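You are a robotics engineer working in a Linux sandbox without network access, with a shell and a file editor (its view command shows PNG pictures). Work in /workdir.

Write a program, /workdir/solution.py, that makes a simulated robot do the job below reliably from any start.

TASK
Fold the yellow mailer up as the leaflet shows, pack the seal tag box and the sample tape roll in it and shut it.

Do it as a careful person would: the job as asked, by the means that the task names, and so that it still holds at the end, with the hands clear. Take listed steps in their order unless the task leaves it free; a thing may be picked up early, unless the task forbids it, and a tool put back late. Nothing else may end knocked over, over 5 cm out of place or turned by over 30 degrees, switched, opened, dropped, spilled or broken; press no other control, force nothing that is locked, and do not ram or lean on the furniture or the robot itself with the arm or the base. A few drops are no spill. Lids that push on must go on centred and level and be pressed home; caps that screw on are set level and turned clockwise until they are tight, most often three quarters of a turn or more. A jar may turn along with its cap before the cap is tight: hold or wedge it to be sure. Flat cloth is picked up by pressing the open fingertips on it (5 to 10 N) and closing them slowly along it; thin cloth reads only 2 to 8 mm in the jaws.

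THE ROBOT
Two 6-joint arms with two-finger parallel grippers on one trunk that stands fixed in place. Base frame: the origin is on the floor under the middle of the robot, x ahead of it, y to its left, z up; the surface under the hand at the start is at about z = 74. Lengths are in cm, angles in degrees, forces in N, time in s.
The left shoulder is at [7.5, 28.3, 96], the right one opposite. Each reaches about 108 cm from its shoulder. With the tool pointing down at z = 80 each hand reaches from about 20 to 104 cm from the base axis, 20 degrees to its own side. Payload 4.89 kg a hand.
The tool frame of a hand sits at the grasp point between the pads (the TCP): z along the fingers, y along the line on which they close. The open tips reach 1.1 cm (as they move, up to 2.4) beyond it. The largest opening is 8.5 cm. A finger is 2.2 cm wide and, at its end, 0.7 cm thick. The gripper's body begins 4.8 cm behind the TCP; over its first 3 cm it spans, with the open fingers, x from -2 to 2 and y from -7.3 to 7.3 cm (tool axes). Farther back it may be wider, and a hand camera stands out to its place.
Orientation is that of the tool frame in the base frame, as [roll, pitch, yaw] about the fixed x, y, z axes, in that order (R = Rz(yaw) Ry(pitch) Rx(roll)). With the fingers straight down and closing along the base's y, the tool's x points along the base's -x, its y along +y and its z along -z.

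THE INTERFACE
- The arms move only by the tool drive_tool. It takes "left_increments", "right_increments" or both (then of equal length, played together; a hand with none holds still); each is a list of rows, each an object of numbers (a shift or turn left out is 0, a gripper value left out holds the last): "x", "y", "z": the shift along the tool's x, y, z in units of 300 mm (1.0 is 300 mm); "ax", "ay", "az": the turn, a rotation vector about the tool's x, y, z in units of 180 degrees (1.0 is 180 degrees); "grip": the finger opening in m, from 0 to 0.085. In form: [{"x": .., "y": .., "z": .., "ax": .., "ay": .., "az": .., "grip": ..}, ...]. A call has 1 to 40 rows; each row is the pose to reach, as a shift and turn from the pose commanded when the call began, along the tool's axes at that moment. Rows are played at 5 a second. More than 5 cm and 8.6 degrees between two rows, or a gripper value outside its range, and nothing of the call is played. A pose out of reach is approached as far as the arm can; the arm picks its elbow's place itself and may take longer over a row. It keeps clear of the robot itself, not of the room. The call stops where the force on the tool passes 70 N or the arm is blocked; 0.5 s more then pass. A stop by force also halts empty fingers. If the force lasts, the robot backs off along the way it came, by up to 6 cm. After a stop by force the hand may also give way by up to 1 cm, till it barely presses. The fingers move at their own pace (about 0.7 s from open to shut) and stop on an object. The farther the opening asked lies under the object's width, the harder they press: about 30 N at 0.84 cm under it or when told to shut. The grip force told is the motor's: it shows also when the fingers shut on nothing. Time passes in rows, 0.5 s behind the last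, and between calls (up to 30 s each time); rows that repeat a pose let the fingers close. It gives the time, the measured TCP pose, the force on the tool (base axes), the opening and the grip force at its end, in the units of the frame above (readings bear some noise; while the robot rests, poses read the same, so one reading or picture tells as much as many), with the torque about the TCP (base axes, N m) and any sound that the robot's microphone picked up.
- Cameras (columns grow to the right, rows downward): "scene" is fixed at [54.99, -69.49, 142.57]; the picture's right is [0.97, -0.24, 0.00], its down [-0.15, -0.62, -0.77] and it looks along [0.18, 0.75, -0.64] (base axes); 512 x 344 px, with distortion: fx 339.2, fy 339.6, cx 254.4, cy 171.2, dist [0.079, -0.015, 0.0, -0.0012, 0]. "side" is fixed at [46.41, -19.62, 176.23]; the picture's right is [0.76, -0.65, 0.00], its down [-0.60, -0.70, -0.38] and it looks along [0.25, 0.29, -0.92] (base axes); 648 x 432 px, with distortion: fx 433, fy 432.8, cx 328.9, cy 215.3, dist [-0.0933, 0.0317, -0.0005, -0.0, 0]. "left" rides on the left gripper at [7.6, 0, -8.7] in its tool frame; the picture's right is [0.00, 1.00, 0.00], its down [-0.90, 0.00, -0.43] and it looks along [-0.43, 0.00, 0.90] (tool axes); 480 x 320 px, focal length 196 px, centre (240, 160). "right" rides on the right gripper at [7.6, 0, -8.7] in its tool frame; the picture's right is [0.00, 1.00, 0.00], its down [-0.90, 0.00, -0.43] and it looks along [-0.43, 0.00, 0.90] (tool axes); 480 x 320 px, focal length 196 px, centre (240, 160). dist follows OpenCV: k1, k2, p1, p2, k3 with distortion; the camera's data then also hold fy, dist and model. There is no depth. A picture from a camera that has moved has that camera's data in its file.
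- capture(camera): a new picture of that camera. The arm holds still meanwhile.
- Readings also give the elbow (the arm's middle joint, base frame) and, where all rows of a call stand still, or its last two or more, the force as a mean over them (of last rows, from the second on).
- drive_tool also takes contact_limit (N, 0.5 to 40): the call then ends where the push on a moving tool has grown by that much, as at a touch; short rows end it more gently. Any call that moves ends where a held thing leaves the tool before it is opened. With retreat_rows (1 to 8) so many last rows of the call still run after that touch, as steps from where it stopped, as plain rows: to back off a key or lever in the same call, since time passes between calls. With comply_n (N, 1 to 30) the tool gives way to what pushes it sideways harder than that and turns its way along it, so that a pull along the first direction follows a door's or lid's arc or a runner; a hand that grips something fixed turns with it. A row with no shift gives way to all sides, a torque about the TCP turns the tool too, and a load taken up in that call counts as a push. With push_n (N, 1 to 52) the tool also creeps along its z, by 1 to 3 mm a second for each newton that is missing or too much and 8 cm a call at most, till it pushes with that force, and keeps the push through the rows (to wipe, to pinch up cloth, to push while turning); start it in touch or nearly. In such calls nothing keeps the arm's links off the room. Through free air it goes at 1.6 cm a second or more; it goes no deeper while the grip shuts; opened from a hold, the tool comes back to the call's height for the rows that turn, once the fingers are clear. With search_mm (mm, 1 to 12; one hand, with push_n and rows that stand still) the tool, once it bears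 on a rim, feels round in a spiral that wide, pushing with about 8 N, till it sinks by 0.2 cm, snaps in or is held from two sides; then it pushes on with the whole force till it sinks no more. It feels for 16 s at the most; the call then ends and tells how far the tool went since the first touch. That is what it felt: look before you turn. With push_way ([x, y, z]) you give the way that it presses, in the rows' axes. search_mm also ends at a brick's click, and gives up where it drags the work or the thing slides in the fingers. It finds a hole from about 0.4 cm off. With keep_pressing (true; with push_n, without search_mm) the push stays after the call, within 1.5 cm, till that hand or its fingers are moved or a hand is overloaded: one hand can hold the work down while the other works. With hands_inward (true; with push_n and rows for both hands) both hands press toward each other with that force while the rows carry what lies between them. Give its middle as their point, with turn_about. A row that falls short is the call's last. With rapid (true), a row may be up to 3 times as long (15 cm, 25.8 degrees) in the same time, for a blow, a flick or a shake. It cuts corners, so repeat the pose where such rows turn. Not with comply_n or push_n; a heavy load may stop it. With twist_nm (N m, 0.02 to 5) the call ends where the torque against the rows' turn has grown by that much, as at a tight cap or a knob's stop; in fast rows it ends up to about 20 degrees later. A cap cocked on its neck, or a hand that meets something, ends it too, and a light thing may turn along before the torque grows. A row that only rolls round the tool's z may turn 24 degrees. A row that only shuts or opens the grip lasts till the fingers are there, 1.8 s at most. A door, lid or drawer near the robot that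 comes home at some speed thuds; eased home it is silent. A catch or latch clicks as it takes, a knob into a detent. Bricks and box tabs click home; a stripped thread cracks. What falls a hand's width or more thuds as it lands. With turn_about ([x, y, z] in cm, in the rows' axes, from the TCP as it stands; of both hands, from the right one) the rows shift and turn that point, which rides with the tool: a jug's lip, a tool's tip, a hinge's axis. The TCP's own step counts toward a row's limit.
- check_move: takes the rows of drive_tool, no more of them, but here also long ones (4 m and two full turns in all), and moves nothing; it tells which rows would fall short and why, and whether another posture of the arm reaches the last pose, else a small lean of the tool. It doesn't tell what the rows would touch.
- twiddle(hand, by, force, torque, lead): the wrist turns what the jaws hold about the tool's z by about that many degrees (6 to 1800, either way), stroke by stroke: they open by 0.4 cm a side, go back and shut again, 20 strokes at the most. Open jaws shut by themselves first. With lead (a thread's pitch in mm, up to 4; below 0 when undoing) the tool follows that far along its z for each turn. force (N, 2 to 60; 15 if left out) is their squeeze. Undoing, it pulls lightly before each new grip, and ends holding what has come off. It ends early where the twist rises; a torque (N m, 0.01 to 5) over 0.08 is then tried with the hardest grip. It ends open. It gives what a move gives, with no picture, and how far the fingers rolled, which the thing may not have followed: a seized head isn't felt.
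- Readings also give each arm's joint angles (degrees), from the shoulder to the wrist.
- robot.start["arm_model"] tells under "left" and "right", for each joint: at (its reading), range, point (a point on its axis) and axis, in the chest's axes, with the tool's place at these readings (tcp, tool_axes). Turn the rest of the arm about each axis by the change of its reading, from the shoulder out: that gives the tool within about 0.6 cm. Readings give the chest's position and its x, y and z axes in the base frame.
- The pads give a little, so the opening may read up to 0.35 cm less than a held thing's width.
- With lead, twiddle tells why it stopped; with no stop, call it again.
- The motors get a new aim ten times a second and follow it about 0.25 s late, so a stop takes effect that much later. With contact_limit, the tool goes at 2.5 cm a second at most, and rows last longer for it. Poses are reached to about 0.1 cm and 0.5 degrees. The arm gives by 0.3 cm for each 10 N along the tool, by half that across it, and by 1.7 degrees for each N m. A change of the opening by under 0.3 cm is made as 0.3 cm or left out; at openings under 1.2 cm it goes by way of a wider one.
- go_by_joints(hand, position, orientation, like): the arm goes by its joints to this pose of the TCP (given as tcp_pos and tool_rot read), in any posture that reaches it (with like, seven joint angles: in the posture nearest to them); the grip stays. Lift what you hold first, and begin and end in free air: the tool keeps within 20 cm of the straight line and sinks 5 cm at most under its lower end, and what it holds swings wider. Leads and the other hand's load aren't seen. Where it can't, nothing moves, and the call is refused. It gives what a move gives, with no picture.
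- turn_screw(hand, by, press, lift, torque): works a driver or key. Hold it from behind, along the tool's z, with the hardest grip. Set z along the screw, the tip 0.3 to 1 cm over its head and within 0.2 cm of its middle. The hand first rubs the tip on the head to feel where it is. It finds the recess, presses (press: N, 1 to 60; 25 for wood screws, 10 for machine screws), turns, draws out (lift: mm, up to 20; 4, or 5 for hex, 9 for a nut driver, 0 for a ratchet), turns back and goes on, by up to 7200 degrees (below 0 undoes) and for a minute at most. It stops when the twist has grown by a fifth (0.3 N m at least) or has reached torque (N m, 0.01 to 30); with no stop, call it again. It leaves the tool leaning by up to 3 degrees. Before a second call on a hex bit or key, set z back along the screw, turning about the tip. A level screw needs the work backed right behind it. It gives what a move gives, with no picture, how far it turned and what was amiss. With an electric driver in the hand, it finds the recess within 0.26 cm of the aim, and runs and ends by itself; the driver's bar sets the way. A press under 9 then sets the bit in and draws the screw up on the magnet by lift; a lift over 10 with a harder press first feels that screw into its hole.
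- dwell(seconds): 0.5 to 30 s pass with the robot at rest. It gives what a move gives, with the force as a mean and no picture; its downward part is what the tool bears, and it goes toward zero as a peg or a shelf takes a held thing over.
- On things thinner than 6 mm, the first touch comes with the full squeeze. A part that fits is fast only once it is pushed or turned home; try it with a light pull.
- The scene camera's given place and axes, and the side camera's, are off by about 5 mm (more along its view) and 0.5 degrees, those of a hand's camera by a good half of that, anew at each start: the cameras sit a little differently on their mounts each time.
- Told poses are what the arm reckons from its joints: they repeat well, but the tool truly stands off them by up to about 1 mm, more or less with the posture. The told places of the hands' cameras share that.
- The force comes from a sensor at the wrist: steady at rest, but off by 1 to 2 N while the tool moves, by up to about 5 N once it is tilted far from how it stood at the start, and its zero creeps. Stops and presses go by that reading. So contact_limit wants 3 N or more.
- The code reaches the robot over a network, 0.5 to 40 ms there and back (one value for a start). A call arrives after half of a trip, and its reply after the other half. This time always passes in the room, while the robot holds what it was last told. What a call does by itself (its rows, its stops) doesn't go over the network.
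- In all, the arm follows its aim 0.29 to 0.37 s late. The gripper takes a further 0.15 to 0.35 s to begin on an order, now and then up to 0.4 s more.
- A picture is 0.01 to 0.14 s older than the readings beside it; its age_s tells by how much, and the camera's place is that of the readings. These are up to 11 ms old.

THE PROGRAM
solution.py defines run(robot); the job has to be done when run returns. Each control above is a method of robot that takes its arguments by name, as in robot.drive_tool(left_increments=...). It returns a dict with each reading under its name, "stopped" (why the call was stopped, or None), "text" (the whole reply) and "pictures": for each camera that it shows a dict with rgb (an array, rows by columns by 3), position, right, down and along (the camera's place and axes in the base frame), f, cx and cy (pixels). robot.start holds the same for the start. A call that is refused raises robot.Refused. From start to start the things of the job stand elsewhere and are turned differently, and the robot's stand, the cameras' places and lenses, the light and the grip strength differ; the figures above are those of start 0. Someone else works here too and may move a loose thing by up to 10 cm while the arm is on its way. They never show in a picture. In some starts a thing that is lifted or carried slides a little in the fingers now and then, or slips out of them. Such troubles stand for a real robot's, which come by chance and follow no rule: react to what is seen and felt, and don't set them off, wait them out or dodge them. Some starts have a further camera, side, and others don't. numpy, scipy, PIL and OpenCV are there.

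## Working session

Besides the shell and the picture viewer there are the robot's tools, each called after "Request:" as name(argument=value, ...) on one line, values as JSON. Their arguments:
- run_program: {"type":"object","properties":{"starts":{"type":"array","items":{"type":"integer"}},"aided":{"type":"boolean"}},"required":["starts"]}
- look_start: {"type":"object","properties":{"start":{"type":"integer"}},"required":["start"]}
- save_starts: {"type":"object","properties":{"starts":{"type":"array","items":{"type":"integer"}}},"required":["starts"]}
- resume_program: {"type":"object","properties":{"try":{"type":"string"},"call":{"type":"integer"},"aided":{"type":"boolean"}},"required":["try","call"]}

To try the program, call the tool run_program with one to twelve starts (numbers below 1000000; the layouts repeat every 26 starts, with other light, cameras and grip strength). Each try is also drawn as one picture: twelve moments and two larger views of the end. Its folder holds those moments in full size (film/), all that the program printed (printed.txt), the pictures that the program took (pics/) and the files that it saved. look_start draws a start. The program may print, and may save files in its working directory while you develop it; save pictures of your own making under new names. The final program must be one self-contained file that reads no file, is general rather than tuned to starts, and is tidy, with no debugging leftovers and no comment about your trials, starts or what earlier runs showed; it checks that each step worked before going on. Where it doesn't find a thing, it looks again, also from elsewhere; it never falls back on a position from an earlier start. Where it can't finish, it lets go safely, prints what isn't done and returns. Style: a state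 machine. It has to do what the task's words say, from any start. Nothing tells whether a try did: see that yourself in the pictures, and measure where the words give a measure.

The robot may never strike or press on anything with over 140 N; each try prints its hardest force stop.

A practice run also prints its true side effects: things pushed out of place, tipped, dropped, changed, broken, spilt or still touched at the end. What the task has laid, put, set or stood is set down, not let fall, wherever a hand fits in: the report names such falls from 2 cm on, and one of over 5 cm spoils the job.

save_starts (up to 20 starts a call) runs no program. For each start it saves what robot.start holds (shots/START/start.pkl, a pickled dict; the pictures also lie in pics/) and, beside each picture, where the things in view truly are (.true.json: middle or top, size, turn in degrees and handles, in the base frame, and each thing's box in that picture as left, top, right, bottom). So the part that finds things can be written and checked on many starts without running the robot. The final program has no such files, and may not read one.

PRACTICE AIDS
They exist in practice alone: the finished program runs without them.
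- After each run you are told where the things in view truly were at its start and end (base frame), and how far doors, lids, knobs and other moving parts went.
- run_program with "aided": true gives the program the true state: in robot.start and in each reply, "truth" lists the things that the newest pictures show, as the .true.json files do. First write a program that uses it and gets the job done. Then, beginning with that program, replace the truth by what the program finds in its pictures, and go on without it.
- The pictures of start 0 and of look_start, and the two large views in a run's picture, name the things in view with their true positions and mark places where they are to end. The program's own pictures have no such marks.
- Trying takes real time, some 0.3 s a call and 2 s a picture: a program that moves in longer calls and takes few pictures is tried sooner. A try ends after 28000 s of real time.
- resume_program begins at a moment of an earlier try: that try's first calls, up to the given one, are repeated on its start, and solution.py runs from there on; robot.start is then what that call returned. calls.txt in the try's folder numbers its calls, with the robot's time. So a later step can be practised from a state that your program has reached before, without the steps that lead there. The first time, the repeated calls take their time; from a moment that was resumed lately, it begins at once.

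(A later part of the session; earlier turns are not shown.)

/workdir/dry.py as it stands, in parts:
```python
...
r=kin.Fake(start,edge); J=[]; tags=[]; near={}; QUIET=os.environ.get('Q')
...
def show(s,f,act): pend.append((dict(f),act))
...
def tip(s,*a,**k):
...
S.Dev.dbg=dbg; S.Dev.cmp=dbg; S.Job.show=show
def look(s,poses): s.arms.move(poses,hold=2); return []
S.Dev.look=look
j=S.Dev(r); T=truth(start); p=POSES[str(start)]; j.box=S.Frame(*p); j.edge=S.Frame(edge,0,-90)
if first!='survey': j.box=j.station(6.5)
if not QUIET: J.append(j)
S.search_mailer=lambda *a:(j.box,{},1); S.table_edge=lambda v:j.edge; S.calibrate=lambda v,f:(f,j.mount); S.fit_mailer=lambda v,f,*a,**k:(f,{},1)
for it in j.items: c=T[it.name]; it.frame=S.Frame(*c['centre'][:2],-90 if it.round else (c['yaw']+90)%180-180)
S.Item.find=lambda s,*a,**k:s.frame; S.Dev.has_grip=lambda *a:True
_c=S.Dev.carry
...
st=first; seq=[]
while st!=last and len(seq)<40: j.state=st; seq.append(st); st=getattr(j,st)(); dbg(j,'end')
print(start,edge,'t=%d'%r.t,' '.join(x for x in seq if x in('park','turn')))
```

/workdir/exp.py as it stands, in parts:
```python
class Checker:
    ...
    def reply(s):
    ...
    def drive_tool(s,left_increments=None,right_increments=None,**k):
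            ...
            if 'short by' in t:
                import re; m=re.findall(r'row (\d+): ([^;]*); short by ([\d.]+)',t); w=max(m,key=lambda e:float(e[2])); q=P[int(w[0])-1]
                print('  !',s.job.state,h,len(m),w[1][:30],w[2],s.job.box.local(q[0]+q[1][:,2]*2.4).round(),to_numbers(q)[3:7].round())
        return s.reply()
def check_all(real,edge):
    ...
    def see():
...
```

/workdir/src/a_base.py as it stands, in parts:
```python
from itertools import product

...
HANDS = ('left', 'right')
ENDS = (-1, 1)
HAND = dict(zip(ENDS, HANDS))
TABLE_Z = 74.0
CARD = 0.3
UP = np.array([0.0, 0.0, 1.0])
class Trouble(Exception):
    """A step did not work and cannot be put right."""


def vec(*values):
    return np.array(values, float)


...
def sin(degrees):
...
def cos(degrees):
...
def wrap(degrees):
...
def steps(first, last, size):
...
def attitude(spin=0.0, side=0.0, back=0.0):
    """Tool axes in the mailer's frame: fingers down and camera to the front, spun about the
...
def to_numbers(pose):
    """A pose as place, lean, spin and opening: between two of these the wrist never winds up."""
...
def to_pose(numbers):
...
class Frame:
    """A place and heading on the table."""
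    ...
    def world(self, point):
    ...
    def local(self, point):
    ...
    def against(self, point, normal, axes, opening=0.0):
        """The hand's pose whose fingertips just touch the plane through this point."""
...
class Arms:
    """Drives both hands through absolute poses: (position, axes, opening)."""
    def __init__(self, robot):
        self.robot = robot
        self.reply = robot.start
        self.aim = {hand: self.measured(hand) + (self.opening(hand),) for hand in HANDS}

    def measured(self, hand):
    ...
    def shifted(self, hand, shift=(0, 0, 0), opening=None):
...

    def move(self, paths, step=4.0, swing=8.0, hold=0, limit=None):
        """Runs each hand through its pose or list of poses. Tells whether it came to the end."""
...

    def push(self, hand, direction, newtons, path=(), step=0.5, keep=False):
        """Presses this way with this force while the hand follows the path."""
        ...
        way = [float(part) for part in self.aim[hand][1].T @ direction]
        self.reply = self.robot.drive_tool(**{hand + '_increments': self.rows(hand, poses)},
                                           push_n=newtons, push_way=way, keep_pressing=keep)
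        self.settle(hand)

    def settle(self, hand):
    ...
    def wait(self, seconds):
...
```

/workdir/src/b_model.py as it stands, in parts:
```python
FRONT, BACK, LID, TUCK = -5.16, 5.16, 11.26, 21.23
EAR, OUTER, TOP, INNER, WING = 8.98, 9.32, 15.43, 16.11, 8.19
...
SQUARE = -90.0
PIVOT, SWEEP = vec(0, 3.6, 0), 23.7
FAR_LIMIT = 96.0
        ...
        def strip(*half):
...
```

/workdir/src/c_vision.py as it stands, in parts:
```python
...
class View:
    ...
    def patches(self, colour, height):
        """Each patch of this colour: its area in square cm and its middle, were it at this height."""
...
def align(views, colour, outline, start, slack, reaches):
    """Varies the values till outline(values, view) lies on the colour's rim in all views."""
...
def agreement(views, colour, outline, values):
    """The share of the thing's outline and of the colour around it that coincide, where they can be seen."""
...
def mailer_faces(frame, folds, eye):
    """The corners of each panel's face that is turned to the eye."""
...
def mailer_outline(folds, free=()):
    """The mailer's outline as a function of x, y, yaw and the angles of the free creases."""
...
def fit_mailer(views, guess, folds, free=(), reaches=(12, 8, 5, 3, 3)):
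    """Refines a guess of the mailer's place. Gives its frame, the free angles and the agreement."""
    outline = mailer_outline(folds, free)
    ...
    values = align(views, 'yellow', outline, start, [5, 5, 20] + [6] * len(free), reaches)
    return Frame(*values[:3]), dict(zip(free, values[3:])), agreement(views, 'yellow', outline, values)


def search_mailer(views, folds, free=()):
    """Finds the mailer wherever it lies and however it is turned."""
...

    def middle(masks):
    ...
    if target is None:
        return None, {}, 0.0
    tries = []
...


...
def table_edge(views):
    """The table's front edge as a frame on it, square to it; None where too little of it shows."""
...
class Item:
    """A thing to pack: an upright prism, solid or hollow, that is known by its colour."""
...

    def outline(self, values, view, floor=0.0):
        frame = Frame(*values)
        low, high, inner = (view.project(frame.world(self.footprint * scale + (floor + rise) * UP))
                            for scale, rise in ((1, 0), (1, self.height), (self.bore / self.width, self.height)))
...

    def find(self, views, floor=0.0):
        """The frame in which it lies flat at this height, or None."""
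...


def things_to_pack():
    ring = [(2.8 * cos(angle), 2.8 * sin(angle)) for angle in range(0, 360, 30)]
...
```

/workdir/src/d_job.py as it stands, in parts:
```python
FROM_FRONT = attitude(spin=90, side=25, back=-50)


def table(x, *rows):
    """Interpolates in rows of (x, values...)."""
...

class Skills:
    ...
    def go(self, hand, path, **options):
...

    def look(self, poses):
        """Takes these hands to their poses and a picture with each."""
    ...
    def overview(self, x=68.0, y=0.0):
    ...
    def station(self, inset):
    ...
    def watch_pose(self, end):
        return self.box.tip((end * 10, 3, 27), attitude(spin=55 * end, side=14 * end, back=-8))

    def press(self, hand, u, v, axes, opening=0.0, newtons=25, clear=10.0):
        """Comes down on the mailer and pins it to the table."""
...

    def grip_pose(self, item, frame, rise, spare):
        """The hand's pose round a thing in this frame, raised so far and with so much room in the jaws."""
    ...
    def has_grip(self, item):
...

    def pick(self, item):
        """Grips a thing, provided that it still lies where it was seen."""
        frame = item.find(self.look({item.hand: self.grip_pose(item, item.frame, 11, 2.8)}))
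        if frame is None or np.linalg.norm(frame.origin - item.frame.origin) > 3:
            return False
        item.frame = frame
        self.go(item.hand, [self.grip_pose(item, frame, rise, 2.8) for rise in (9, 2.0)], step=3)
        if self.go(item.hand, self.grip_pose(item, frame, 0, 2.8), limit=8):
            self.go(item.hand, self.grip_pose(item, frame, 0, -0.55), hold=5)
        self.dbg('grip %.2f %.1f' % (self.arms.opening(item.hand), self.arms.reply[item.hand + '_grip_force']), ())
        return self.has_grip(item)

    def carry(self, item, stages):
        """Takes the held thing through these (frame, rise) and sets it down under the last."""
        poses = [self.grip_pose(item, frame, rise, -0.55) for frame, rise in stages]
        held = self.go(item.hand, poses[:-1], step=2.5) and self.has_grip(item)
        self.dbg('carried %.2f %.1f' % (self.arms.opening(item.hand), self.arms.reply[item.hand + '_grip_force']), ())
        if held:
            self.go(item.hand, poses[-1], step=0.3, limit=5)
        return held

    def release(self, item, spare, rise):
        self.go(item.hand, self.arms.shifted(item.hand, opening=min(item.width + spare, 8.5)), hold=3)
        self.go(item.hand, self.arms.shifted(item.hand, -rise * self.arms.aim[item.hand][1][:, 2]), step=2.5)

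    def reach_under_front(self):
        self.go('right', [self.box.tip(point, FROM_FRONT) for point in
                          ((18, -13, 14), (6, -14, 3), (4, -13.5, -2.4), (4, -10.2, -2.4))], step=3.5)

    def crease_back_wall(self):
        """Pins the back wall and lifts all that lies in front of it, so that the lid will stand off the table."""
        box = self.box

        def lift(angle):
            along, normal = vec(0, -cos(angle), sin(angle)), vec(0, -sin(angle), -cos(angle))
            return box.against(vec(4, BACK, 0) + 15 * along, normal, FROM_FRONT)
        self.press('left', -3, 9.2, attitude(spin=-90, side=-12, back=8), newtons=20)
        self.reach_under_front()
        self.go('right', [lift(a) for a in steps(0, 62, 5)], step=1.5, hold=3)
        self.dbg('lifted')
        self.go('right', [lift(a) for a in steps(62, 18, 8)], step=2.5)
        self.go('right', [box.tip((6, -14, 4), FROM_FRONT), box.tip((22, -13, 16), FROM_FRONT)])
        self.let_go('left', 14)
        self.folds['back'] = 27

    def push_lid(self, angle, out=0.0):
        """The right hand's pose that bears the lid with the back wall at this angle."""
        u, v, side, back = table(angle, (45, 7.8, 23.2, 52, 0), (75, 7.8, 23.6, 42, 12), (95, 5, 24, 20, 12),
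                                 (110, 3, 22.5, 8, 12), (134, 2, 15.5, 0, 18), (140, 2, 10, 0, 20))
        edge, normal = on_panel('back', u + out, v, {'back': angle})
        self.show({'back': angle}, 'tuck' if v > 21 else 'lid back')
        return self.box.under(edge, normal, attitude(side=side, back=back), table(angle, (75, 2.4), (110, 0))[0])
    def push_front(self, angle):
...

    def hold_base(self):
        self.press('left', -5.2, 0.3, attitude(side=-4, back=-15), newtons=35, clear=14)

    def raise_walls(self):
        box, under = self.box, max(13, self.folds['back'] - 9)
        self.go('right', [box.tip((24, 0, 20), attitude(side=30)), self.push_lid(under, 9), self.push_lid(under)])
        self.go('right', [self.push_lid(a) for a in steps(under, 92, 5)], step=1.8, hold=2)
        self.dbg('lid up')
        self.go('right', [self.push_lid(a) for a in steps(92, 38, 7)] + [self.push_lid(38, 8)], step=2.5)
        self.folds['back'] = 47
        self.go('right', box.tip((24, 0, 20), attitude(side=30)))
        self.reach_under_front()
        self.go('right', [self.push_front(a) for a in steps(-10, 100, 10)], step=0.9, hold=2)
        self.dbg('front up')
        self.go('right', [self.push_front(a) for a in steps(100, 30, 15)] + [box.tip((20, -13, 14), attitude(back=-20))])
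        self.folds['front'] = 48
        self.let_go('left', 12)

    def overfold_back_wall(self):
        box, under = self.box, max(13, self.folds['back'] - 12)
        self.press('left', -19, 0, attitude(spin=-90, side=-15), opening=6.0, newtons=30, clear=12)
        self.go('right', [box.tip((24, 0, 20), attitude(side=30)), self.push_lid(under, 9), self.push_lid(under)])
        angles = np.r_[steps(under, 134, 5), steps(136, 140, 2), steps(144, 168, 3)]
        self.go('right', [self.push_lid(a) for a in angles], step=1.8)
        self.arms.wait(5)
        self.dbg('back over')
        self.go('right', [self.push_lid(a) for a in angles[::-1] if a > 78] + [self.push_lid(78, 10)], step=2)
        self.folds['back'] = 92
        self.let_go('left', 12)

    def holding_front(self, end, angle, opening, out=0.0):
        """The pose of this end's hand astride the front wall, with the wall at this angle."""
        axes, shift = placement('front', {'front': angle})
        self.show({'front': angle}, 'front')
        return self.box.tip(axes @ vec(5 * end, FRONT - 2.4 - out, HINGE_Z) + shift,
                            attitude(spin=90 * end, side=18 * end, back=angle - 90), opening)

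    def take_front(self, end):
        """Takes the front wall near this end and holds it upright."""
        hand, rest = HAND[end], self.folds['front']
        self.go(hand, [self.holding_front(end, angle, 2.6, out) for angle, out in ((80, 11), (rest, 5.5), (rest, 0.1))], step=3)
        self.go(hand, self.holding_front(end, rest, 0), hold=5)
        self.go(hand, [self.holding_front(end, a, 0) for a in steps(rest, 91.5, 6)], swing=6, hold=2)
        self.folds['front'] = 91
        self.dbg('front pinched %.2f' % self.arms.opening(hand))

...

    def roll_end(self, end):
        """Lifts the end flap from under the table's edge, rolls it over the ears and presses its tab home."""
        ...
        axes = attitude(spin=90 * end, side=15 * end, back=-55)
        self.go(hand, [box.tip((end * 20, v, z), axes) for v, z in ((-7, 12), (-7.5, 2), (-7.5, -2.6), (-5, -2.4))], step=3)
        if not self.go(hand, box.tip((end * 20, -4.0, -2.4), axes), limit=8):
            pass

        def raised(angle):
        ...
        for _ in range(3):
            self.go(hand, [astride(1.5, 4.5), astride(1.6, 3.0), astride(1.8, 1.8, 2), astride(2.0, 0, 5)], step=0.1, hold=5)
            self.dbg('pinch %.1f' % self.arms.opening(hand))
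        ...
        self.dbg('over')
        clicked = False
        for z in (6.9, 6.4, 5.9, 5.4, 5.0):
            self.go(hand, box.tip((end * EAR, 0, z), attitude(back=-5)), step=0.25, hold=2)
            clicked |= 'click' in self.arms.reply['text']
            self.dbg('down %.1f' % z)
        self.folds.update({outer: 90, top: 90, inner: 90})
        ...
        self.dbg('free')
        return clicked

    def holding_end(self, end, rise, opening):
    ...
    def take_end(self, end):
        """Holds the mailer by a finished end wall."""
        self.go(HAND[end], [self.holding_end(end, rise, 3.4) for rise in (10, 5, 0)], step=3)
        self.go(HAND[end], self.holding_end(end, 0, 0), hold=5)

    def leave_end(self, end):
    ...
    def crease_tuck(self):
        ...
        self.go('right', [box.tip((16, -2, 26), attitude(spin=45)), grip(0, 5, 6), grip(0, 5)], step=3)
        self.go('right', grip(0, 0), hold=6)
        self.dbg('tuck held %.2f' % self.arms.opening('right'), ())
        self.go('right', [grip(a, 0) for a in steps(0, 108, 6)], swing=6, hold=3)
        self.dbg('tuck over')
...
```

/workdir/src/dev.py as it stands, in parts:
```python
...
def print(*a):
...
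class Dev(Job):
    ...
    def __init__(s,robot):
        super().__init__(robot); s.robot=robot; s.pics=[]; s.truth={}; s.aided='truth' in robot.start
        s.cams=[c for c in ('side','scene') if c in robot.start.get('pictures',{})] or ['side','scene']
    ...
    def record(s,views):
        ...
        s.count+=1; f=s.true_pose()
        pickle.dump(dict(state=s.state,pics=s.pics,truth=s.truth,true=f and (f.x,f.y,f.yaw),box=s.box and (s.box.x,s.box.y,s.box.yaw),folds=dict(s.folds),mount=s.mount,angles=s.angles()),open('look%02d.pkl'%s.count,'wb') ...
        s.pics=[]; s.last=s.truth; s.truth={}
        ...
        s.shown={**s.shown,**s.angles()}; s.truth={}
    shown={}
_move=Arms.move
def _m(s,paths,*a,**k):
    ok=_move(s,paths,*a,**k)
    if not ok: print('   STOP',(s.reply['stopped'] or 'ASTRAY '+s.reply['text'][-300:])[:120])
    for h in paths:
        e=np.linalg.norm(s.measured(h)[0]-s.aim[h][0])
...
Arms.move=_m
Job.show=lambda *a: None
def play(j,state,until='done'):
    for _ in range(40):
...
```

```bash
cd /workdir; python3 - <<'E'
def rep(a,b):
    global s
    assert s.count(a)==1,(a,s.count(a)); s=s.replace(a,b)
def between(a,b,new):
    global s
    i=s.index(a); j=s.index(b,i) if b else len(s); s=s[:i]+new+s[j:]
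p='/workdir/src/a_base.py'; s=open(p).read()
rep("from itertools import product","import re\nfrom collections import Counter\nfrom itertools import product")
rep('''    """A step did not work and cannot be put right."""
''','''    """A step did not work and cannot be put right."""


class Setback(Exception):
    """A step was cut short: the hands back off, and the work goes on from what they then see."""
''')
rep("        self.reply = robot.start\n","        self.reply = robot.start\n        self.clicks = 0\n")
between("    def move(self","    def push(self",'''    def drive(self, plan, **options):
        self.reply = self.robot.drive_tool(
            **{hand + '_increments': self.rows(hand, poses) for hand, poses in plan.items()}, **options)
        self.clicks += 'click' in self.reply['text']

    def move(self, paths, step=4.0, swing=8.0, hold=0, limit=None, carrying=False):
        """Runs each hand through its pose or list of poses. Tells whether it came to the end, and not to
        a touch (with a limit) or to the loss of its load (when carrying)."""
        paths = {hand: path if isinstance(path, list) else [path] for hand, path in paths.items()}
        plan = {hand: rows + rows[-1:] * hold for hand, rows in self.plan(paths, step, swing).items()}
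        while any(plan.values()):
            part = {hand: rows[:40] for hand, rows in plan.items()}
            self.drive(part, **({'contact_limit': limit} if limit else {}))
            stop = self.reply['stopped']
            if not stop and any(np.linalg.norm(self.measured(hand)[0] - rows[-1][0]) > 3 for hand, rows in part.items()):
                stop = 'a hand fell short of its pose'
            for hand, rows in part.items():
                self.aim[hand] = self.measured(hand) + rows[-1][2:] if stop else rows[-1]
            if not stop:
                plan = {hand: rows[40:] for hand, rows in plan.items()}
            elif 'left the tool' in stop and not carrying:
                row = int(re.search(r'\\d+', stop).group())
                return self.move({hand: rows[row:] or rows[-1:] for hand, rows in plan.items()}, step, swing, 0, limit)
            elif 'left the tool' in stop or limit and 'changed by' in stop:
                return False
            else:
                raise Setback(stop)
        return True

''')
rep("""        self.reply = self.robot.drive_tool(**{hand + '_increments': self.rows(hand, poses)},
                                           push_n=newtons, push_way=way, keep_pressing=keep)
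""","        self.drive({hand: poses}, push_n=newtons, push_way=way, keep_pressing=keep)\n")
open(p,'w').write(s)

p='/workdir/src/c_vision.py'; s=open(p).read()
rep("def search_mailer(views, folds, free=()):",'''def read_mailer(views, guess, folds, free, doubts):
    """As fit_mailer, but each doubt, a group of creases that bend alike, is first tried at all angles."""
    frame, folds, _ = fit_mailer(views, guess, folds, free)
    for names in doubts:
        expected = folds.get(names[0], 0.0)

        def merit(angle):
            outline = mailer_outline({**folds, **dict.fromkeys(names, angle)})
            return agreement(views, 'yellow', outline, (frame.x, frame.y, frame.yaw)) - abs(angle - expected) / 25000
        folds.update(dict.fromkeys(names, max([expected, *np.arange(-45, 106, 7.5)], key=merit)))
    return fit_mailer(views, frame, folds, free, (8, 5, 3, 3))


def search_mailer(views, folds, free=()):''')
rep("Gives its frame, the free angles and the agreement.","Gives its frame, its folds and the agreement.")
rep("return Frame(*values[:3]), dict(zip(free, values[3:])), agreement","return Frame(*values[:3]), {**folds, **dict(zip(free, values[3:]))}, agreement")
rep("return None, {}, 0.0","return None, folds, 0.0")
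rep("def outline(self, values, view, floor=0.0):","def outline(self, values, view):")
rep("(floor + rise) * UP","rise * UP")
between("    def find(self","def things_to_pack",'''    def sightings(self, views):
        """Where patches of its colour and about its size show."""
        return [(view, place) for view in views for area, place in view.patches(self.colour, self.height)
                if 4 < area < 90 and place[0] < FAR_LIMIT]

    def find(self, views):
        """The frame in which it lies flat, or None."""
        fits = [(0.0, None)]
        for view, place in self.sightings(views):
            for yaw in [SQUARE] if self.round else range(-180, 0, 30):
                values = align([view], 'cool', self.outline, [*place[:2], yaw], [3, 3, 0.01 if self.round else 40],
                               (10, 8, 6, 4, 3, 2))
                fits.append((agreement([view], 'cool', self.outline, values), Frame(*values[:2], values[2] % 180 - 180)))
        score, frame = max(fits, key=lambda fit: fit[0])
        self.score = score
        return frame if score > 0.65 else None


''')
open(p,'w').write(s)

p='/workdir/src/d_job.py'; s=open(p).read()
rep("""    def look(self, poses):""",'''    def ease(self, hand, path, limit=15):
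        """Goes slowly where there is little room, and gives up at a touch."""
        if not self.go(hand, path, limit=limit):
            raise Setback(f'the {hand} hand met something')

    def back_off(self):
        """Eases both hands' grips and draws them up from wherever they are."""
        for hand in HANDS:
            self.arms.settle(hand)
            opening = min(self.arms.opening(hand) + 1.2, 8.5) if self.arms.opening(hand) > 0.15 else 0.0
            self.go(hand, self.arms.shifted(hand, opening=opening), hold=3)
        for hand in HANDS:
            position, axes, opening = self.arms.aim[hand]
            if position[2] < TABLE_Z + 24:
                out = position - 7 * axes[:, 2]
                self.go(hand, [(out, axes, opening), (vec(*out[:2], TABLE_Z + 29), attitude_above(axes), opening)], step=1.5)

    def look(self, poses):''')
rep("def table(x, *rows):",'''def attitude_above(axes):
    """These tool axes with the lean taken out."""
    return to_pose(to_numbers((np.zeros(3), axes, 0)) * (1, 1, 1, 0, 0, 0, 1, 1))[1]


def table(x, *rows):''')
rep("return self.box.tip((end * 10, 3, 27), attitude(spin=55 * end, side=14 * end, back=-8))","return self.box.tip((end * 12.5, 3, 25.5), attitude(spin=-10 * end))")
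between("    def press(self","    def grip_pose",'''    def press(self, hand, u, v, axes, newtons, opening=0.0):
        """Comes down on the mailer and pins it to the table."""
        poses = [self.box.against((u, v, CARD + rise), UP, axes, opening) for rise in (14, 7.5, 0.3)]
        self.go(hand, poses[:2])
        self.go(hand, poses[2], step=1.0)
        self.arms.push(hand, -UP, newtons, keep=True)

    def let_go(self, hand):
        self.arms.settle(hand)
        self.go(hand, [self.arms.shifted(hand, lift * UP) for lift in (0.7, 1.4, 3.0, 13)], step=3)

    def slide(self, goals, middle, across):
        """Slides the mailer through these frames under two fingertips, set this far to each side of a middle."""
        tracks = {end: [frame.world(middle + end * across) for frame in [self.box] + goals] for end in ENDS}
        for track in tracks.values():
            way = track[-1] - track[-2]
            track.append(track[-1] + 0.6 * way / max(np.linalg.norm(way), 0.3))

        def follow(stages, **options):
            self.arms.move({HAND[end]: [Frame(*track[k][:2], SQUARE).against(
                (0, 0, CARD + rise), UP, attitude(side=12 * end, back=-12)) for k, rise in stages]
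                for end, track in tracks.items()}, **options)
        follow([(0, 12), (0, 3.0)])
        follow([(0, -1.1)], step=0.7, hold=1)
        follow([(k + 1, -1.1) for k in range(len(goals) + 1)], step=1.0, hold=2)
        follow([(-1, -0.3), (-1, 0.6), (-1, 10)])
        self.box = goals[-1]

''')
between("    def pick(self","    def reach_under_front",'''    def pick(self, item):
        """Grips a thing, provided that it still lies where it was seen."""
        frame = item.find(self.look({item.hand: self.grip_pose(item, item.frame, 11, 2.8)}))
        if frame is None or np.linalg.norm(frame.origin - item.frame.origin) > 3:
            return False
        if item.round:
            frame = Frame(frame.x, frame.y, item.frame.yaw)
        else:
            frame = Frame(frame.x, frame.y, item.frame.yaw + wrap(2 * (frame.yaw - item.frame.yaw)) / 2)
        item.frame = frame
        self.go(item.hand, [self.grip_pose(item, frame, rise, 2.8) for rise in (9, 2.4)], step=2)
        if self.go(item.hand, self.grip_pose(item, frame, 0, 2.8), limit=8):
            self.go(item.hand, self.grip_pose(item, frame, 0, -SQUEEZE), hold=5)
        self.dbg('grip %.2f %.1f' % (self.arms.opening(item.hand), self.arms.reply[item.hand + '_grip_force']), ())
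        if not self.has_grip(item):
            self.release(item, 2.8, 12)
        return self.has_grip(item)

    def carry(self, item, stages):
        """Takes the held thing through these (frame, rise). Tells whether it is still held."""
        poses = [self.grip_pose(item, frame, rise, -SQUEEZE) for frame, rise in stages]
        return self.go(item.hand, poses, step=2.5, carrying=True) and self.has_grip(item)

    def set_down(self, item, frame, floor):
        """Lowers the held thing till it bears. Tells whether that was on a floor this high."""
        poses = [self.grip_pose(item, frame, floor + rise, -SQUEEZE) for rise in (2.5, 0.6, -0.15)]
        height = self.arms.aim[item.hand][0][2]
        self.go(item.hand, [pose for pose in poses if pose[0][2] < height], step=0.5, limit=6, carrying=True)
        self.dbg('set down %.2f' % (self.arms.aim[item.hand][0][2] - poses[-1][0][2]), ())
        return self.arms.aim[item.hand][0][2] < poses[-1][0][2] + 1.4

    def release(self, item, spare, rise):
        self.go(item.hand, self.arms.shifted(item.hand, opening=min(item.width + spare, 8.5)), hold=3)
        self.go(item.hand, self.arms.shifted(item.hand, -rise * self.arms.aim[item.hand][1][:, 2]), step=2.5)

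    def stow(self, item, u):
        """Brings the held thing over the end wall and sets it on the mailer's floor, or else back beside it."""
        def at(u, v):
            return Frame(*self.box.world((u, v, 0))[:2], self.box.yaw)
        beside, above = at(19 * np.sign(self.box.local(item.frame.origin)[0]), -1), at(u, -1)
        held = self.carry(item, [(item.frame, 1.0), (beside, 1.0), (beside, 8.2), (above, 8.2)])
        if held and not self.set_down(item, at(u, 0.3), CARD) and self.has_grip(item):
            if self.carry(item, [(above, 8.2), (beside, 8.2), (beside, 3.0)]):
                self.set_down(item, beside, 0.0)
        self.release(item, 0.8, 12)

    def nudge(self, item, goal):
        """Pushes the roll along the mailer's floor toward the right end."""
        u, v, _ = self.box.local(item.frame.origin)
        axes, first, last = attitude(back=-13), max(u - item.radius - 1.4, -4.6), goal - item.radius - 0.65
        self.go(item.hand, [self.box.tip((first, v - 0.2 * z, z), axes) for z in (16, 7.5)])
        self.ease(item.hand, self.box.tip((first, v, 1.0), axes), limit=6)
        self.go(item.hand, [self.box.tip((last, v, 1.0), axes), self.box.tip((last - 0.6, v, 1.2), axes)], step=0.8)
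        self.go(item.hand, self.box.tip((last - 0.6, v - 3, 15), axes))

''')
rep("FROM_FRONT = attitude(spin=90, side=25, back=-50)\n","SQUEEZE = 0.55\nFROM_FRONT = attitude(spin=90, side=25, back=-50)\n")
between("    def reach_under_front","    def push_lid",'''    def reach_under_front(self):
        box = self.box
        self.go('right', [box.tip((17, -9, 14), attitude(spin=60, side=15, back=-15)),
                          box.tip((16.5, -11, 3), attitude(spin=90, side=25, back=-40))])
        self.ease('right', box.tip((16, -11, -2.4), FROM_FRONT))
        self.go('right', box.tip((4, -10.4, -2.4), FROM_FRONT), step=1.5)

    def leave_by_right(self):
        self.go('right', [self.box.tip((17.5, -10.5, 3), attitude(spin=90, side=25, back=-42)),
                          self.box.tip((20, -8, 15), attitude(spin=45, side=15, back=-10))])

    def crease_back_wall(self):
        """Pins the back wall and lifts all that lies in front of it, so that the lid will stand off the table."""
        def lift(angle):
            along, normal = vec(0, -cos(angle), sin(angle)), vec(0, -sin(angle), -cos(angle))
            return self.box.against(vec(4, BACK, 0) + 15 * along, normal, FROM_FRONT)
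        self.press('left', -3, 9.2, attitude(spin=-90, side=-12, back=8), 20)
        self.reach_under_front()
        self.go('right', [lift(a) for a in steps(0, 62, 5)], step=1.5, hold=3)
        self.dbg('lifted')
        self.go('right', [lift(a) for a in steps(62, 12, 8)], step=2.5)
        self.leave_by_right()
        self.let_go('left')
        self.folds['back'] = 27

''')
between("    def hold_base","    def holding_front",'''    def hold_base(self):
        self.press('left', -5.2, 0.3, attitude(side=-4, back=-15), 35)

    def reach_under_lid(self):
        """Brings the right fingertip in under the lid from the side. Gives the angle at which it is there."""
        angle = np.clip(self.folds['back'] - 11, 13, 75)
        self.go('right', [self.box.tip((24, 4, 22), attitude(side=30)), self.push_lid(angle + 6, 9)])
        self.go('right', [self.push_lid(angle, 4), self.push_lid(angle)], step=1.5)
        return angle

    def lift_lid(self):
        self.go('right', [self.push_lid(a) for a in steps(self.reach_under_lid(), 92, 5)], step=1.8, hold=2)
        self.dbg('lid up')
        self.go('right', [self.push_lid(a) for a in steps(92, 38, 7)] + [self.push_lid(38, 8)], step=2.5)
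        self.go('right', self.box.tip((24, 4, 22), attitude(side=30)))
        self.folds['back'] = 47

    def lift_front(self):
        self.reach_under_front()
        self.go('right', [self.push_front(a) for a in steps(-10, 104, 10)], step=0.9, hold=2)
        self.dbg('front up')
        self.go('right', [self.push_front(a) for a in steps(104, 20, 15)])
        self.leave_by_right()
        self.folds['front'] = 50

    def overfold_back_wall(self):
        """Bends the back wall so far forward that it springs back to upright."""
        self.press('left', -19, 0, attitude(spin=-90, side=-15), 30, opening=6.0)
        angles = np.r_[steps(self.reach_under_lid(), 134, 5), steps(136, 140, 2), steps(144, 168, 3)]
        self.go('right', [self.push_lid(a) for a in angles], step=1.8)
        self.arms.wait(5)
        self.dbg('back over')
        self.go('right', [self.push_lid(a) for a in angles[::-1] if a > 78] + [self.push_lid(78, 10)], step=2)
        self.go('right', self.box.tip((18, 6, 27), attitude(side=10)))
        self.folds['back'] = 92
        self.let_go('left')

''')
rep("""        self.go(hand, [self.holding_front(end, angle, 2.6, out) for angle, out in ((80, 11), (rest, 5.5), (rest, 0.1))], step=3)
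        self.go(hand, self.holding_front(end, rest, 0), hold=5)
""","""        self.go(hand, [self.holding_front(end, angle, 2.6, out) for angle, out in ((80, 11), (rest, 5.2))], step=3)
        self.ease(hand, self.holding_front(end, rest, 2.6, 0.1))
        self.pinch(hand, self.holding_front(end, rest, 0), 0.15, 0.6)
""")
rep("    def back_off(self):",'''    def pinch(self, hand, pose, least, most):
        """Shuts the fingers on card of about this thickness."""
        self.go(hand, pose, hold=5)
        self.dbg('pinched %.2f' % self.arms.opening(hand), ())
        if not least < self.arms.opening(hand) < most:
            raise Setback(f'the {hand} hand missed its hold')

    def back_off(self):''')
rep("self.dbg('front pinched %.2f' % self.arms.opening(hand))","self.dbg('front upright')")
rep("""        self.go(hand, [box.tip((end * 20, v, z), axes) for v, z in ((-7, 12), (-7.5, 2), (-7.5, -2.6), (-5, -2.4))], step=3)
        if not self.go(hand, box.tip((end * 20, -4.0, -2.4), axes), limit=8):
            pass
""","""        self.go(hand, [box.tip((end * 20, -6, 12), attitude(spin=70 * end, side=15 * end, back=-20)),
                       box.tip((end * 20, -7.2, 2), attitude(spin=90 * end, side=15 * end, back=-42)),
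                       box.tip((end * 20, -7.2, -2.6), axes)], step=2.5)
        self.ease(hand, [box.tip((end * 20, v, -2.4), axes) for v in (-5.5, -4.0)], limit=10)
""")
rep("astride(1.8, 1.8, 2), astride(2.0, 0, 5)]","astride(1.8, 1.8), astride(1.9, 0, 2)]")
rep("attitude(back=-5)), step=0.25","attitude(back=-12)), step=0.25"); rep("box.tip((end * EAR, 0, z), att","box.tip((end * EAR, 0.6, z), att")
rep("        clicked = False\n",""); rep("            clicked |= 'click' in self.arms.reply['text']\n",""); rep("        return clicked\n","")
rep("""        self.go(HAND[end], [self.holding_end(end, rise, 3.4) for rise in (10, 5, 0)], step=3)
        self.go(HAND[end], self.holding_end(end, 0, 0), hold=5)
""","""        self.go(HAND[end], [self.holding_end(end, rise, 3.4) for rise in (12, 4.8)], step=3)
        self.ease(HAND[end], self.holding_end(end, 0, 3.4))
        self.pinch(HAND[end], self.holding_end(end, 0, 0), 0.6, 1.6)
""")
rep("""        self.go('right', grip(0, 0), hold=6)
        self.dbg('tuck held %.2f' % self.arms.opening('right'), ())
""","        self.pinch('right', grip(0, 0), 0.15, 0.6)\n")
open(p,'w').write(s)

p='/workdir/src/e_states.py'
s='''def ears_of(end):
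    return [f'{HAND[end]} {wall} ear' for wall in ('back', 'front')]


def flap_of(end):
    return [f'{HAND[end]} {part}' for part in ('outer', 'top', 'inner')]


class Job(Skills):
    """The state machine. Each state is a method that does one step and names the next state. Most steps
    lead to 'inspect', which measures what they did and goes on, or back, by that."""

    def __init__(self, robot):
        super().__init__(robot)
        self.roll, self.tag_box = self.items = things_to_pack()
        self.open_ends = [1, -1]
        self.packed = False
        self.doubts = []
        self.end = self.item = None

    def survey(self):
        """Finds the flat blank, the things to pack and the table's edge."""
        views = []
        for x, y in LOOKOUTS:
            views += self.overview(x, y)
            self.box, self.folds, match = search_mailer(views, {})
            self.edge = table_edge(views)
            for item in self.items:
                item.frame = item.find(views)
            self.cmp('survey %.2f' % match, items=True)
            if match > 0.85 and self.edge and all(item.frame for item in self.items):
                break
        else:
            raise Trouble("the mailer, a thing to pack or the table's edge cannot be found")
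        if self.in_the_way():
            return 'park'
        return 'turn' if self.off_station(WALL_INSET, 0.6, 2) else 'calibrate'

    def lane(self):
        """The least and the greatest y that the blank will sweep over."""
        ys = np.concatenate(mailer_faces(self.box, {}, 300 * UP))[:, 1]
        return min(ys.min(), -SWEEP - 2), max(ys.max(), SWEEP + 2)

    def in_the_way(self):
        low, high = self.lane()
        return [item for item in self.items if low - item.radius - 1.5 < item.frame.y < high + item.radius + 1.5]

    def off_station(self, inset, reach, degrees):
        goal = self.station(inset)
        u, v, _ = goal.local(self.box.origin)
        return abs(u) > 4 * reach or abs(v) > reach or abs(wrap(self.box.yaw - goal.yaw)) > degrees

    def park(self):
        """Sets aside what the blank would sweep over."""
        low, high = self.lane()
        for item in self.in_the_way():
            y = high + item.radius + 5 if item.hand == 'left' else low - item.radius - 5
            spot = Frame(np.clip(item.frame.x, self.edge.x + 12, 76), y, SQUARE)
            if self.pick(item):
                if self.carry(item, [(item.frame, 1.0), (spot, 1.0)]):
                    self.set_down(item, spot, 0.0)
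                self.release(item, 2.8, 10)
        return 'survey'

    def turn(self):
        """Turns the flat blank a stage toward square, or, once it is nearly so, slides it to the table's edge."""
        goals = [self.station(WALL_INSET)]
        swing = wrap(goals[0].yaw - self.box.yaw)
        if abs(swing) > 12:
            swing = np.clip(1.2 * swing, -70, 70)
            goals = [Frame(*(vec(FAR_LIMIT - SWEEP, 0, 0) - turn(UP, yaw) @ PIVOT)[:2], yaw)
                     for yaw in steps(self.box.yaw, self.box.yaw + swing, 6)]
        self.slide(goals, PIVOT, turn(UP, SQUARE - self.box.yaw - swing / 2) @ vec(12, 0, 0))
        return 'survey'

    def calibrate(self):
        """Learns from the flat blank how the cameras sit on the hands."""
        views = self.overview()
        for spin, u, v, z, side in (90, 13, 4, 20, 0), (-60, 22, 4, 24, 10):
            views += self.look({HAND[end]: self.box.tip((u * end, v, z), attitude(spin * end, side * end)) for end in ENDS})
        box, mount = calibrate(views, self.box)
        for view in views:
            view.mount = mount[view.hand]
        edge = table_edge(views)
        if edge is None or min(fit_mailer([view], box, {}, reaches=())[2] for view in views) < 0.85:
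            return 'survey'
        self.box, self.mount, self.edge = box, mount, edge
        self.cmp('calibrated edge %.2f %.2f' % (self.edge.x, self.edge.yaw))
        return 'survey' if self.off_station(WALL_INSET, 1.0, 3) else 'crease'

    def measure(self, ends=ENDS):
        """Looks at the mailer: where it is and how its creases stand. Searches for it if it is not where it was."""
        free = ['back', 'front'] if len(self.open_ends) == 2 else ['lid', 'tuck']
        views = self.look({HAND[end]: self.watch_pose(end) for end in ends})
        box, folds, match = read_mailer(views, self.box, self.folds, free, self.doubts)
        for x, y in LOOKOUTS if ends == ENDS else ():
            if match < 0.85:
                views = self.overview(x, y)
                box = search_mailer(views, self.folds)[0]
                if box:
                    box, folds, match = read_mailer(views, box, self.folds, free, self.doubts + [[name] for name in free])
        if match < 0.75:
            raise Setback('the mailer cannot be made out')
        self.box, self.folds = box, folds
        self.cmp('seen %.2f %s' % (match, ' '.join('%s=%d' % (SH(n), folds.get(n, 0)) for n in dict.fromkeys(free + [d[0] for d in self.doubts]))))
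        return views

    def bent(self, *names):
        return min(self.folds.get(name, 0.0) for name in names)

    def inspect(self):
        """Names the first step of the leaflet that is still to do."""
        views = self.measure()
        self.doubts = []
        self.open_ends = [end for end in (1, -1) if end in self.open_ends or self.bent(*flap_of(end)) < 75]
        if len(self.open_ends) == 2:
            if self.bent('back') < 10:
                return 'survey'
            if self.off_station(WALL_INSET, *((1.0, 3.5) if self.bent('front') < 42 else (4.5, 10))):
                return 'place'
            if self.bent('back') < 38 or self.bent('front') < 42:
                return 'walls'
            if self.bent('back') < 72:
                return 'overfold'
        for self.end in self.open_ends[::-1]:
            if self.bent(*ears_of(self.end)) < 55:
                return 'ears'
        if self.open_ends:
            self.end = self.open_ends[0]
            return 'roll_end'
        if self.bent('lid') > 86:
            return 'done'
        if self.off_station(PACK_INSET, 1.5, 5):
            return 'square'
        if not self.packed:
            return self.packing_step(views)
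        for self.end in (1, -1):
            if self.bent(HAND[self.end] + ' wing') < 70:
                return 'wing'
        return 'tuck' if self.bent('tuck') < 40 else 'lid'

    def inside(self, place):
        u, v, _ = self.box.local(place)
        return abs(u) < OUTER and abs(v) < BACK

    def packing_step(self, views):
        for self.item in self.items:
            item = self.item
            item.frame = item.find(views)
            if item.frame is None and any(self.inside(place) for _, place in item.sightings(views)):
                continue
            for x, y in LOOKOUTS:
                item.frame = item.frame or item.find(self.overview(x, y))
            if item.frame is None:
                raise Trouble(f'the {item.name} cannot be found')
            self.dbg('%s %.2f %s' % (item.name, item.score, self.box.local(item.frame.origin)[:2]), ())
            if not self.inside(item.frame.origin):
                return 'pack'
            if item is self.roll and self.box.local(item.frame.origin)[0] < 3.9:
                return 'make_room'
        self.packed = True
        self.end = 1
        return 'wing'

    def place(self):
        """Slides the half-folded mailer back to the table's edge by its end flaps."""
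        self.slide([self.station(WALL_INSET)], np.zeros(3), vec(13, 0, 0))
        return 'inspect'

    def crease(self):
        self.doubts = [['back']]
        self.crease_back_wall()
        return 'walls'

    def walls(self):
        """Raises the back wall, and then the front wall, about half way."""
        self.doubts = [['back'], ['front']]
        self.hold_base()
        self.measure(ends=(1,))
        if self.bent('back') < 16:
            self.let_go('left')
            return 'crease'
        if self.bent('back') < 38:
            self.lift_lid()
            self.measure(ends=(1,))
        if self.bent('back') >= 38 and self.bent('front') < 42 and not self.off_station(WALL_INSET, 1.3, 4):
            self.lift_front()
        self.let_go('left')
        return 'inspect'

    def overfold(self):
        self.doubts = [['back']]
        self.overfold_back_wall()
        self.folds.update({ear: -38 for end in ENDS for ear in ears_of(end)[:1]})
        return 'inspect'

    def ears(self):
        self.doubts = [[ear] for ear in ears_of(self.end)]
        self.hold_for(self.end)
        self.fold_ears(self.end)
        self.unhold_for(self.end)
        return 'inspect'

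    def hold_for(self, end):
        """Steadies the mailer with the other hand: by its end wall, or by the front wall till there is one."""
        if -end in self.open_ends:
            self.take_front(-end)
        else:
            self.take_end(-end)

    def unhold_for(self, end):
        if -end in self.open_ends:
            self.leave_front(-end, 53 if end in self.open_ends else 90)
        else:
            self.leave_end(-end)

    def roll_end(self):
        end, clicks = self.end, self.arms.clicks
        self.doubts = [flap_of(end)]
        self.hold_for(end)
        self.drag(HAND[-end], self.station(FLAP_INSET))
        if -end in self.open_ends:
            self.right_back_wall(end)
        self.roll_flap(end)
        if self.arms.clicks > clicks:
            self.open_ends.remove(end)
            self.folds.update({'back': 89, 'front': 90, **dict.fromkeys(ears_of(end), 89)})
        if not self.open_ends:
            self.go(HAND[end], self.watch_pose(end))
            self.drag(HAND[-end], self.station(PACK_INSET))
        self.unhold_for(end)
        return 'inspect'

    def square(self):
        self.take_end(1)
        self.drag('right', self.station(PACK_INSET))
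        self.leave_end(1)
        return 'inspect'

    def pack(self):
        if self.pick(self.item):
            self.stow(self.item, 1.6 if self.item is self.roll else -2.0)
        return 'inspect'

    def make_room(self):
        self.nudge(self.roll, 4.8)
        return 'inspect'

    def wing(self):
        self.doubts = [[HAND[self.end] + ' wing']]
        self.take_end(-self.end)
        self.fold_wing(self.end)
        self.leave_end(-self.end)
        return 'inspect'

    def tuck(self):
        self.doubts = [['tuck']]
        self.take_end(-1)
        self.crease_tuck()
        self.leave_end(-1)
        return 'inspect'

    def lid(self):
        self.doubts = [['lid'], ['tuck']]
        self.shut_lid()
        return 'inspect'

    def recover(self):
        self.back_off()
        return 'inspect' if self.bent('back') > 10 else 'survey'


VISITS = {'survey': 24, 'turn': 12, 'inspect': 45, 'park': 6, 'pack': 8, 'ears': 5, 'roll_end': 5, 'wing': 5, 'recover': 8}


def run(robot):
    job, visits, state = Job(robot), Counter(), 'survey'
    job = Dev(robot); state = job.first_state()
    while state != 'done':
        visits[state] += 1
        job.enter(state)
        try:
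            if visits[state] > VISITS.get(state, 3):
                raise Trouble(f'the step "{state}" did not work')
            state = getattr(job, state)()
        except (Setback, robot.Refused) as reason:
            print(f'{state}: {reason}')
            state = 'recover'
        except Trouble as reason:
            job.give_up(reason)
            return
    print('The mailer is folded, packed and shut.')
'''
rep("""        return 'inspect' if self.bent('back') > 10 else 'survey'
""",'''        return 'inspect' if self.bent('back') > 10 else 'survey'

    def give_up(self, reason):
        left = 'folding, packing and shutting' if self.open_ends else 'shutting' if self.packed else 'packing and shutting'
        print(f'Not done: {left} the mailer, as {reason}.')
        try:
            self.back_off()
        except (Setback, self.arms.robot.Refused) as halt:
            print(f'The hands stay where they are: {halt}')
''')
open(p,'w').write(s)
p='/workdir/src/d_job.py'; s=open(p).read()
rep("def roll_end(self, end):","def roll_flap(self, end):")
rep("SQUEEZE = 0.55\n","WALL_INSET, FLAP_INSET, PACK_INSET = 6.5, 2.3, 8.0\nLOOKOUTS = (68, 0), (62, -16), (62, 16), (76, 0)\nSQUEEZE = 0.55\n")
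open(p,'w').write(s)
p='/workdir/src/dev.py'; s=open(p).read()
between("def play(",None,"")
rep("    shown={}\n","""    shown={}
    def first_state(s): return 'survey'
    def enter(s,state):
        s.state=state
        if state!='inspect': print('==',state,s.end if state in('ears','roll_end','wing') else '','t=%d'%s.arms.reply['t'],'c=%d'%CALLS[0])
""")
between("_move=Arms.move","Job.show","""CALLS=[0]
_drive=Arms.drive
def _d(s,plan,**k):
    _drive(s,plan,**k); t=s.reply['text']
    if s.reply['stopped'] and 'limit' not in k or 'passed its limit' in t: print('   STOP',s.reply['stopped'][:100])
    for l in t.split('\\n'):
        if l.strip() and not l.startswith(('t:','left_','right_','chest','truth','stopped','played','left joints','right joints','stops so far')): print('   #',l[:160])
Arms.drive=_d
class Counting:
    def __init__(s,r): s.r=r; s.start=r.start; s.Refused=r.Refused
    def __getattr__(s,n):
        def f(**k): CALLS[0]+=1; return getattr(s.r,n)(**k)
        return f
""")
rep("        super().__init__(robot); s.robot=robot;","        robot=Counting(robot); super().__init__(robot); s.robot=robot;")
rep("folds=dict(s.folds),","folds=dict(s.folds),doubts=s.doubts,open_ends=list(s.open_ends),edge=s.edge and (s.edge.x,s.edge.y,s.edge.yaw),call=CALLS[0],")
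open(p,'w').write(s)
p='/workdir/dry.py'; s=open(p).read()
rep("S.fit_mailer=lambda v,f,*a,**k:(f,{},1)","S.read_mailer=lambda v,f,fo,*a,**k:(f,fo,1); S.fit_mailer=lambda *a,**k:(0,0,1)\nS.Dev.pinch=lambda s,h,p,*a:s.go(h,p); S.print=lambda *a:None\n_r=S.Dev.roll_flap\ndef rf(s,e): _r(s,e); s.arms.clicks+=1\nS.Dev.roll_flap=rf\n_n=S.Dev.nudge\ndef nu(s,it,g): _n(s,it,g); it.frame=S.Frame(*s.box.world((g,0,0))[:2],-90)\nS.Dev.nudge=nu")
rep("s.arms.move(poses,hold=2); return []","s.arms.move(poses,hold=2); return [type('V',(),{'hand':'left'})()]")
rep("if first!='survey': j.box=j.station(6.5)","if first!='survey': j.box=j.station(6.5)\nfor it in j.items: it.score=1")
rep("S.Dev.has_grip=","S.Item.sightings=lambda *a:[]; S.Dev.has_grip=")
rep("len(seq)<40","len(seq)<70"); rep("' '.join(x for x in seq if x in('park','turn'))","' '.join(x for x in seq if x not in('survey','inspect'))")
open(p,'w').write(s)
E
: > exp.py; ./build.sh; python3 dry.py 17 crease | cut -c1-180 | awk -F'  +' '!seen[$NF]++'; for s in 0 4; do Q=1 python3 dry.py $s; done | cut -c1-170
```

```text
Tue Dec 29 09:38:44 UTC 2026
  -- walls lid up  Rbody:tuck=0.0 
  -- walls front up  Rbody:front=0.1 
  -- roll_end lift Rj4=11.1  
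  -- roll_end down 6.9  Rbody:tuck=0.1 
  -- lid lid 42 hands=1.2  [array([-6. ,  3.3, 34.3]), array([-1. ,  6.6, 20.5])]
17 58.2 t=458 crease walls overfold ears ears roll_end roll_end pack make_room pack wing wing tuck lid
  -- crease lifted Rj4=10.8  
  -- walls front up Rj4=10.8  
  -- roll_end lift Rj4=0.1  
  -- roll_end lift Lj4=0.2  
  -- make_room end hands=2.1  
  -- tuck tuck over hands=2.2  
  -- tuck end hands=2.2  
  -- lid lid 42 hands=1.2  
0 53.2 t=497 turn turn calibrate crease walls overfold ears ears roll_end roll_end pack make_room pack wing wing tuck lid
  -- walls lid up Rfar=1.5  
  -- make_room end hands=2.1  
  -- tuck tuck over hands=2.2  
  -- tuck end hands=2.2  
  -- lid lid 42 hands=1.2  
4 63.2 t=531 park turn turn turn calibrate crease walls overfold ears ears roll_end roll_end pack make_room pack wing wing tuck lid
```

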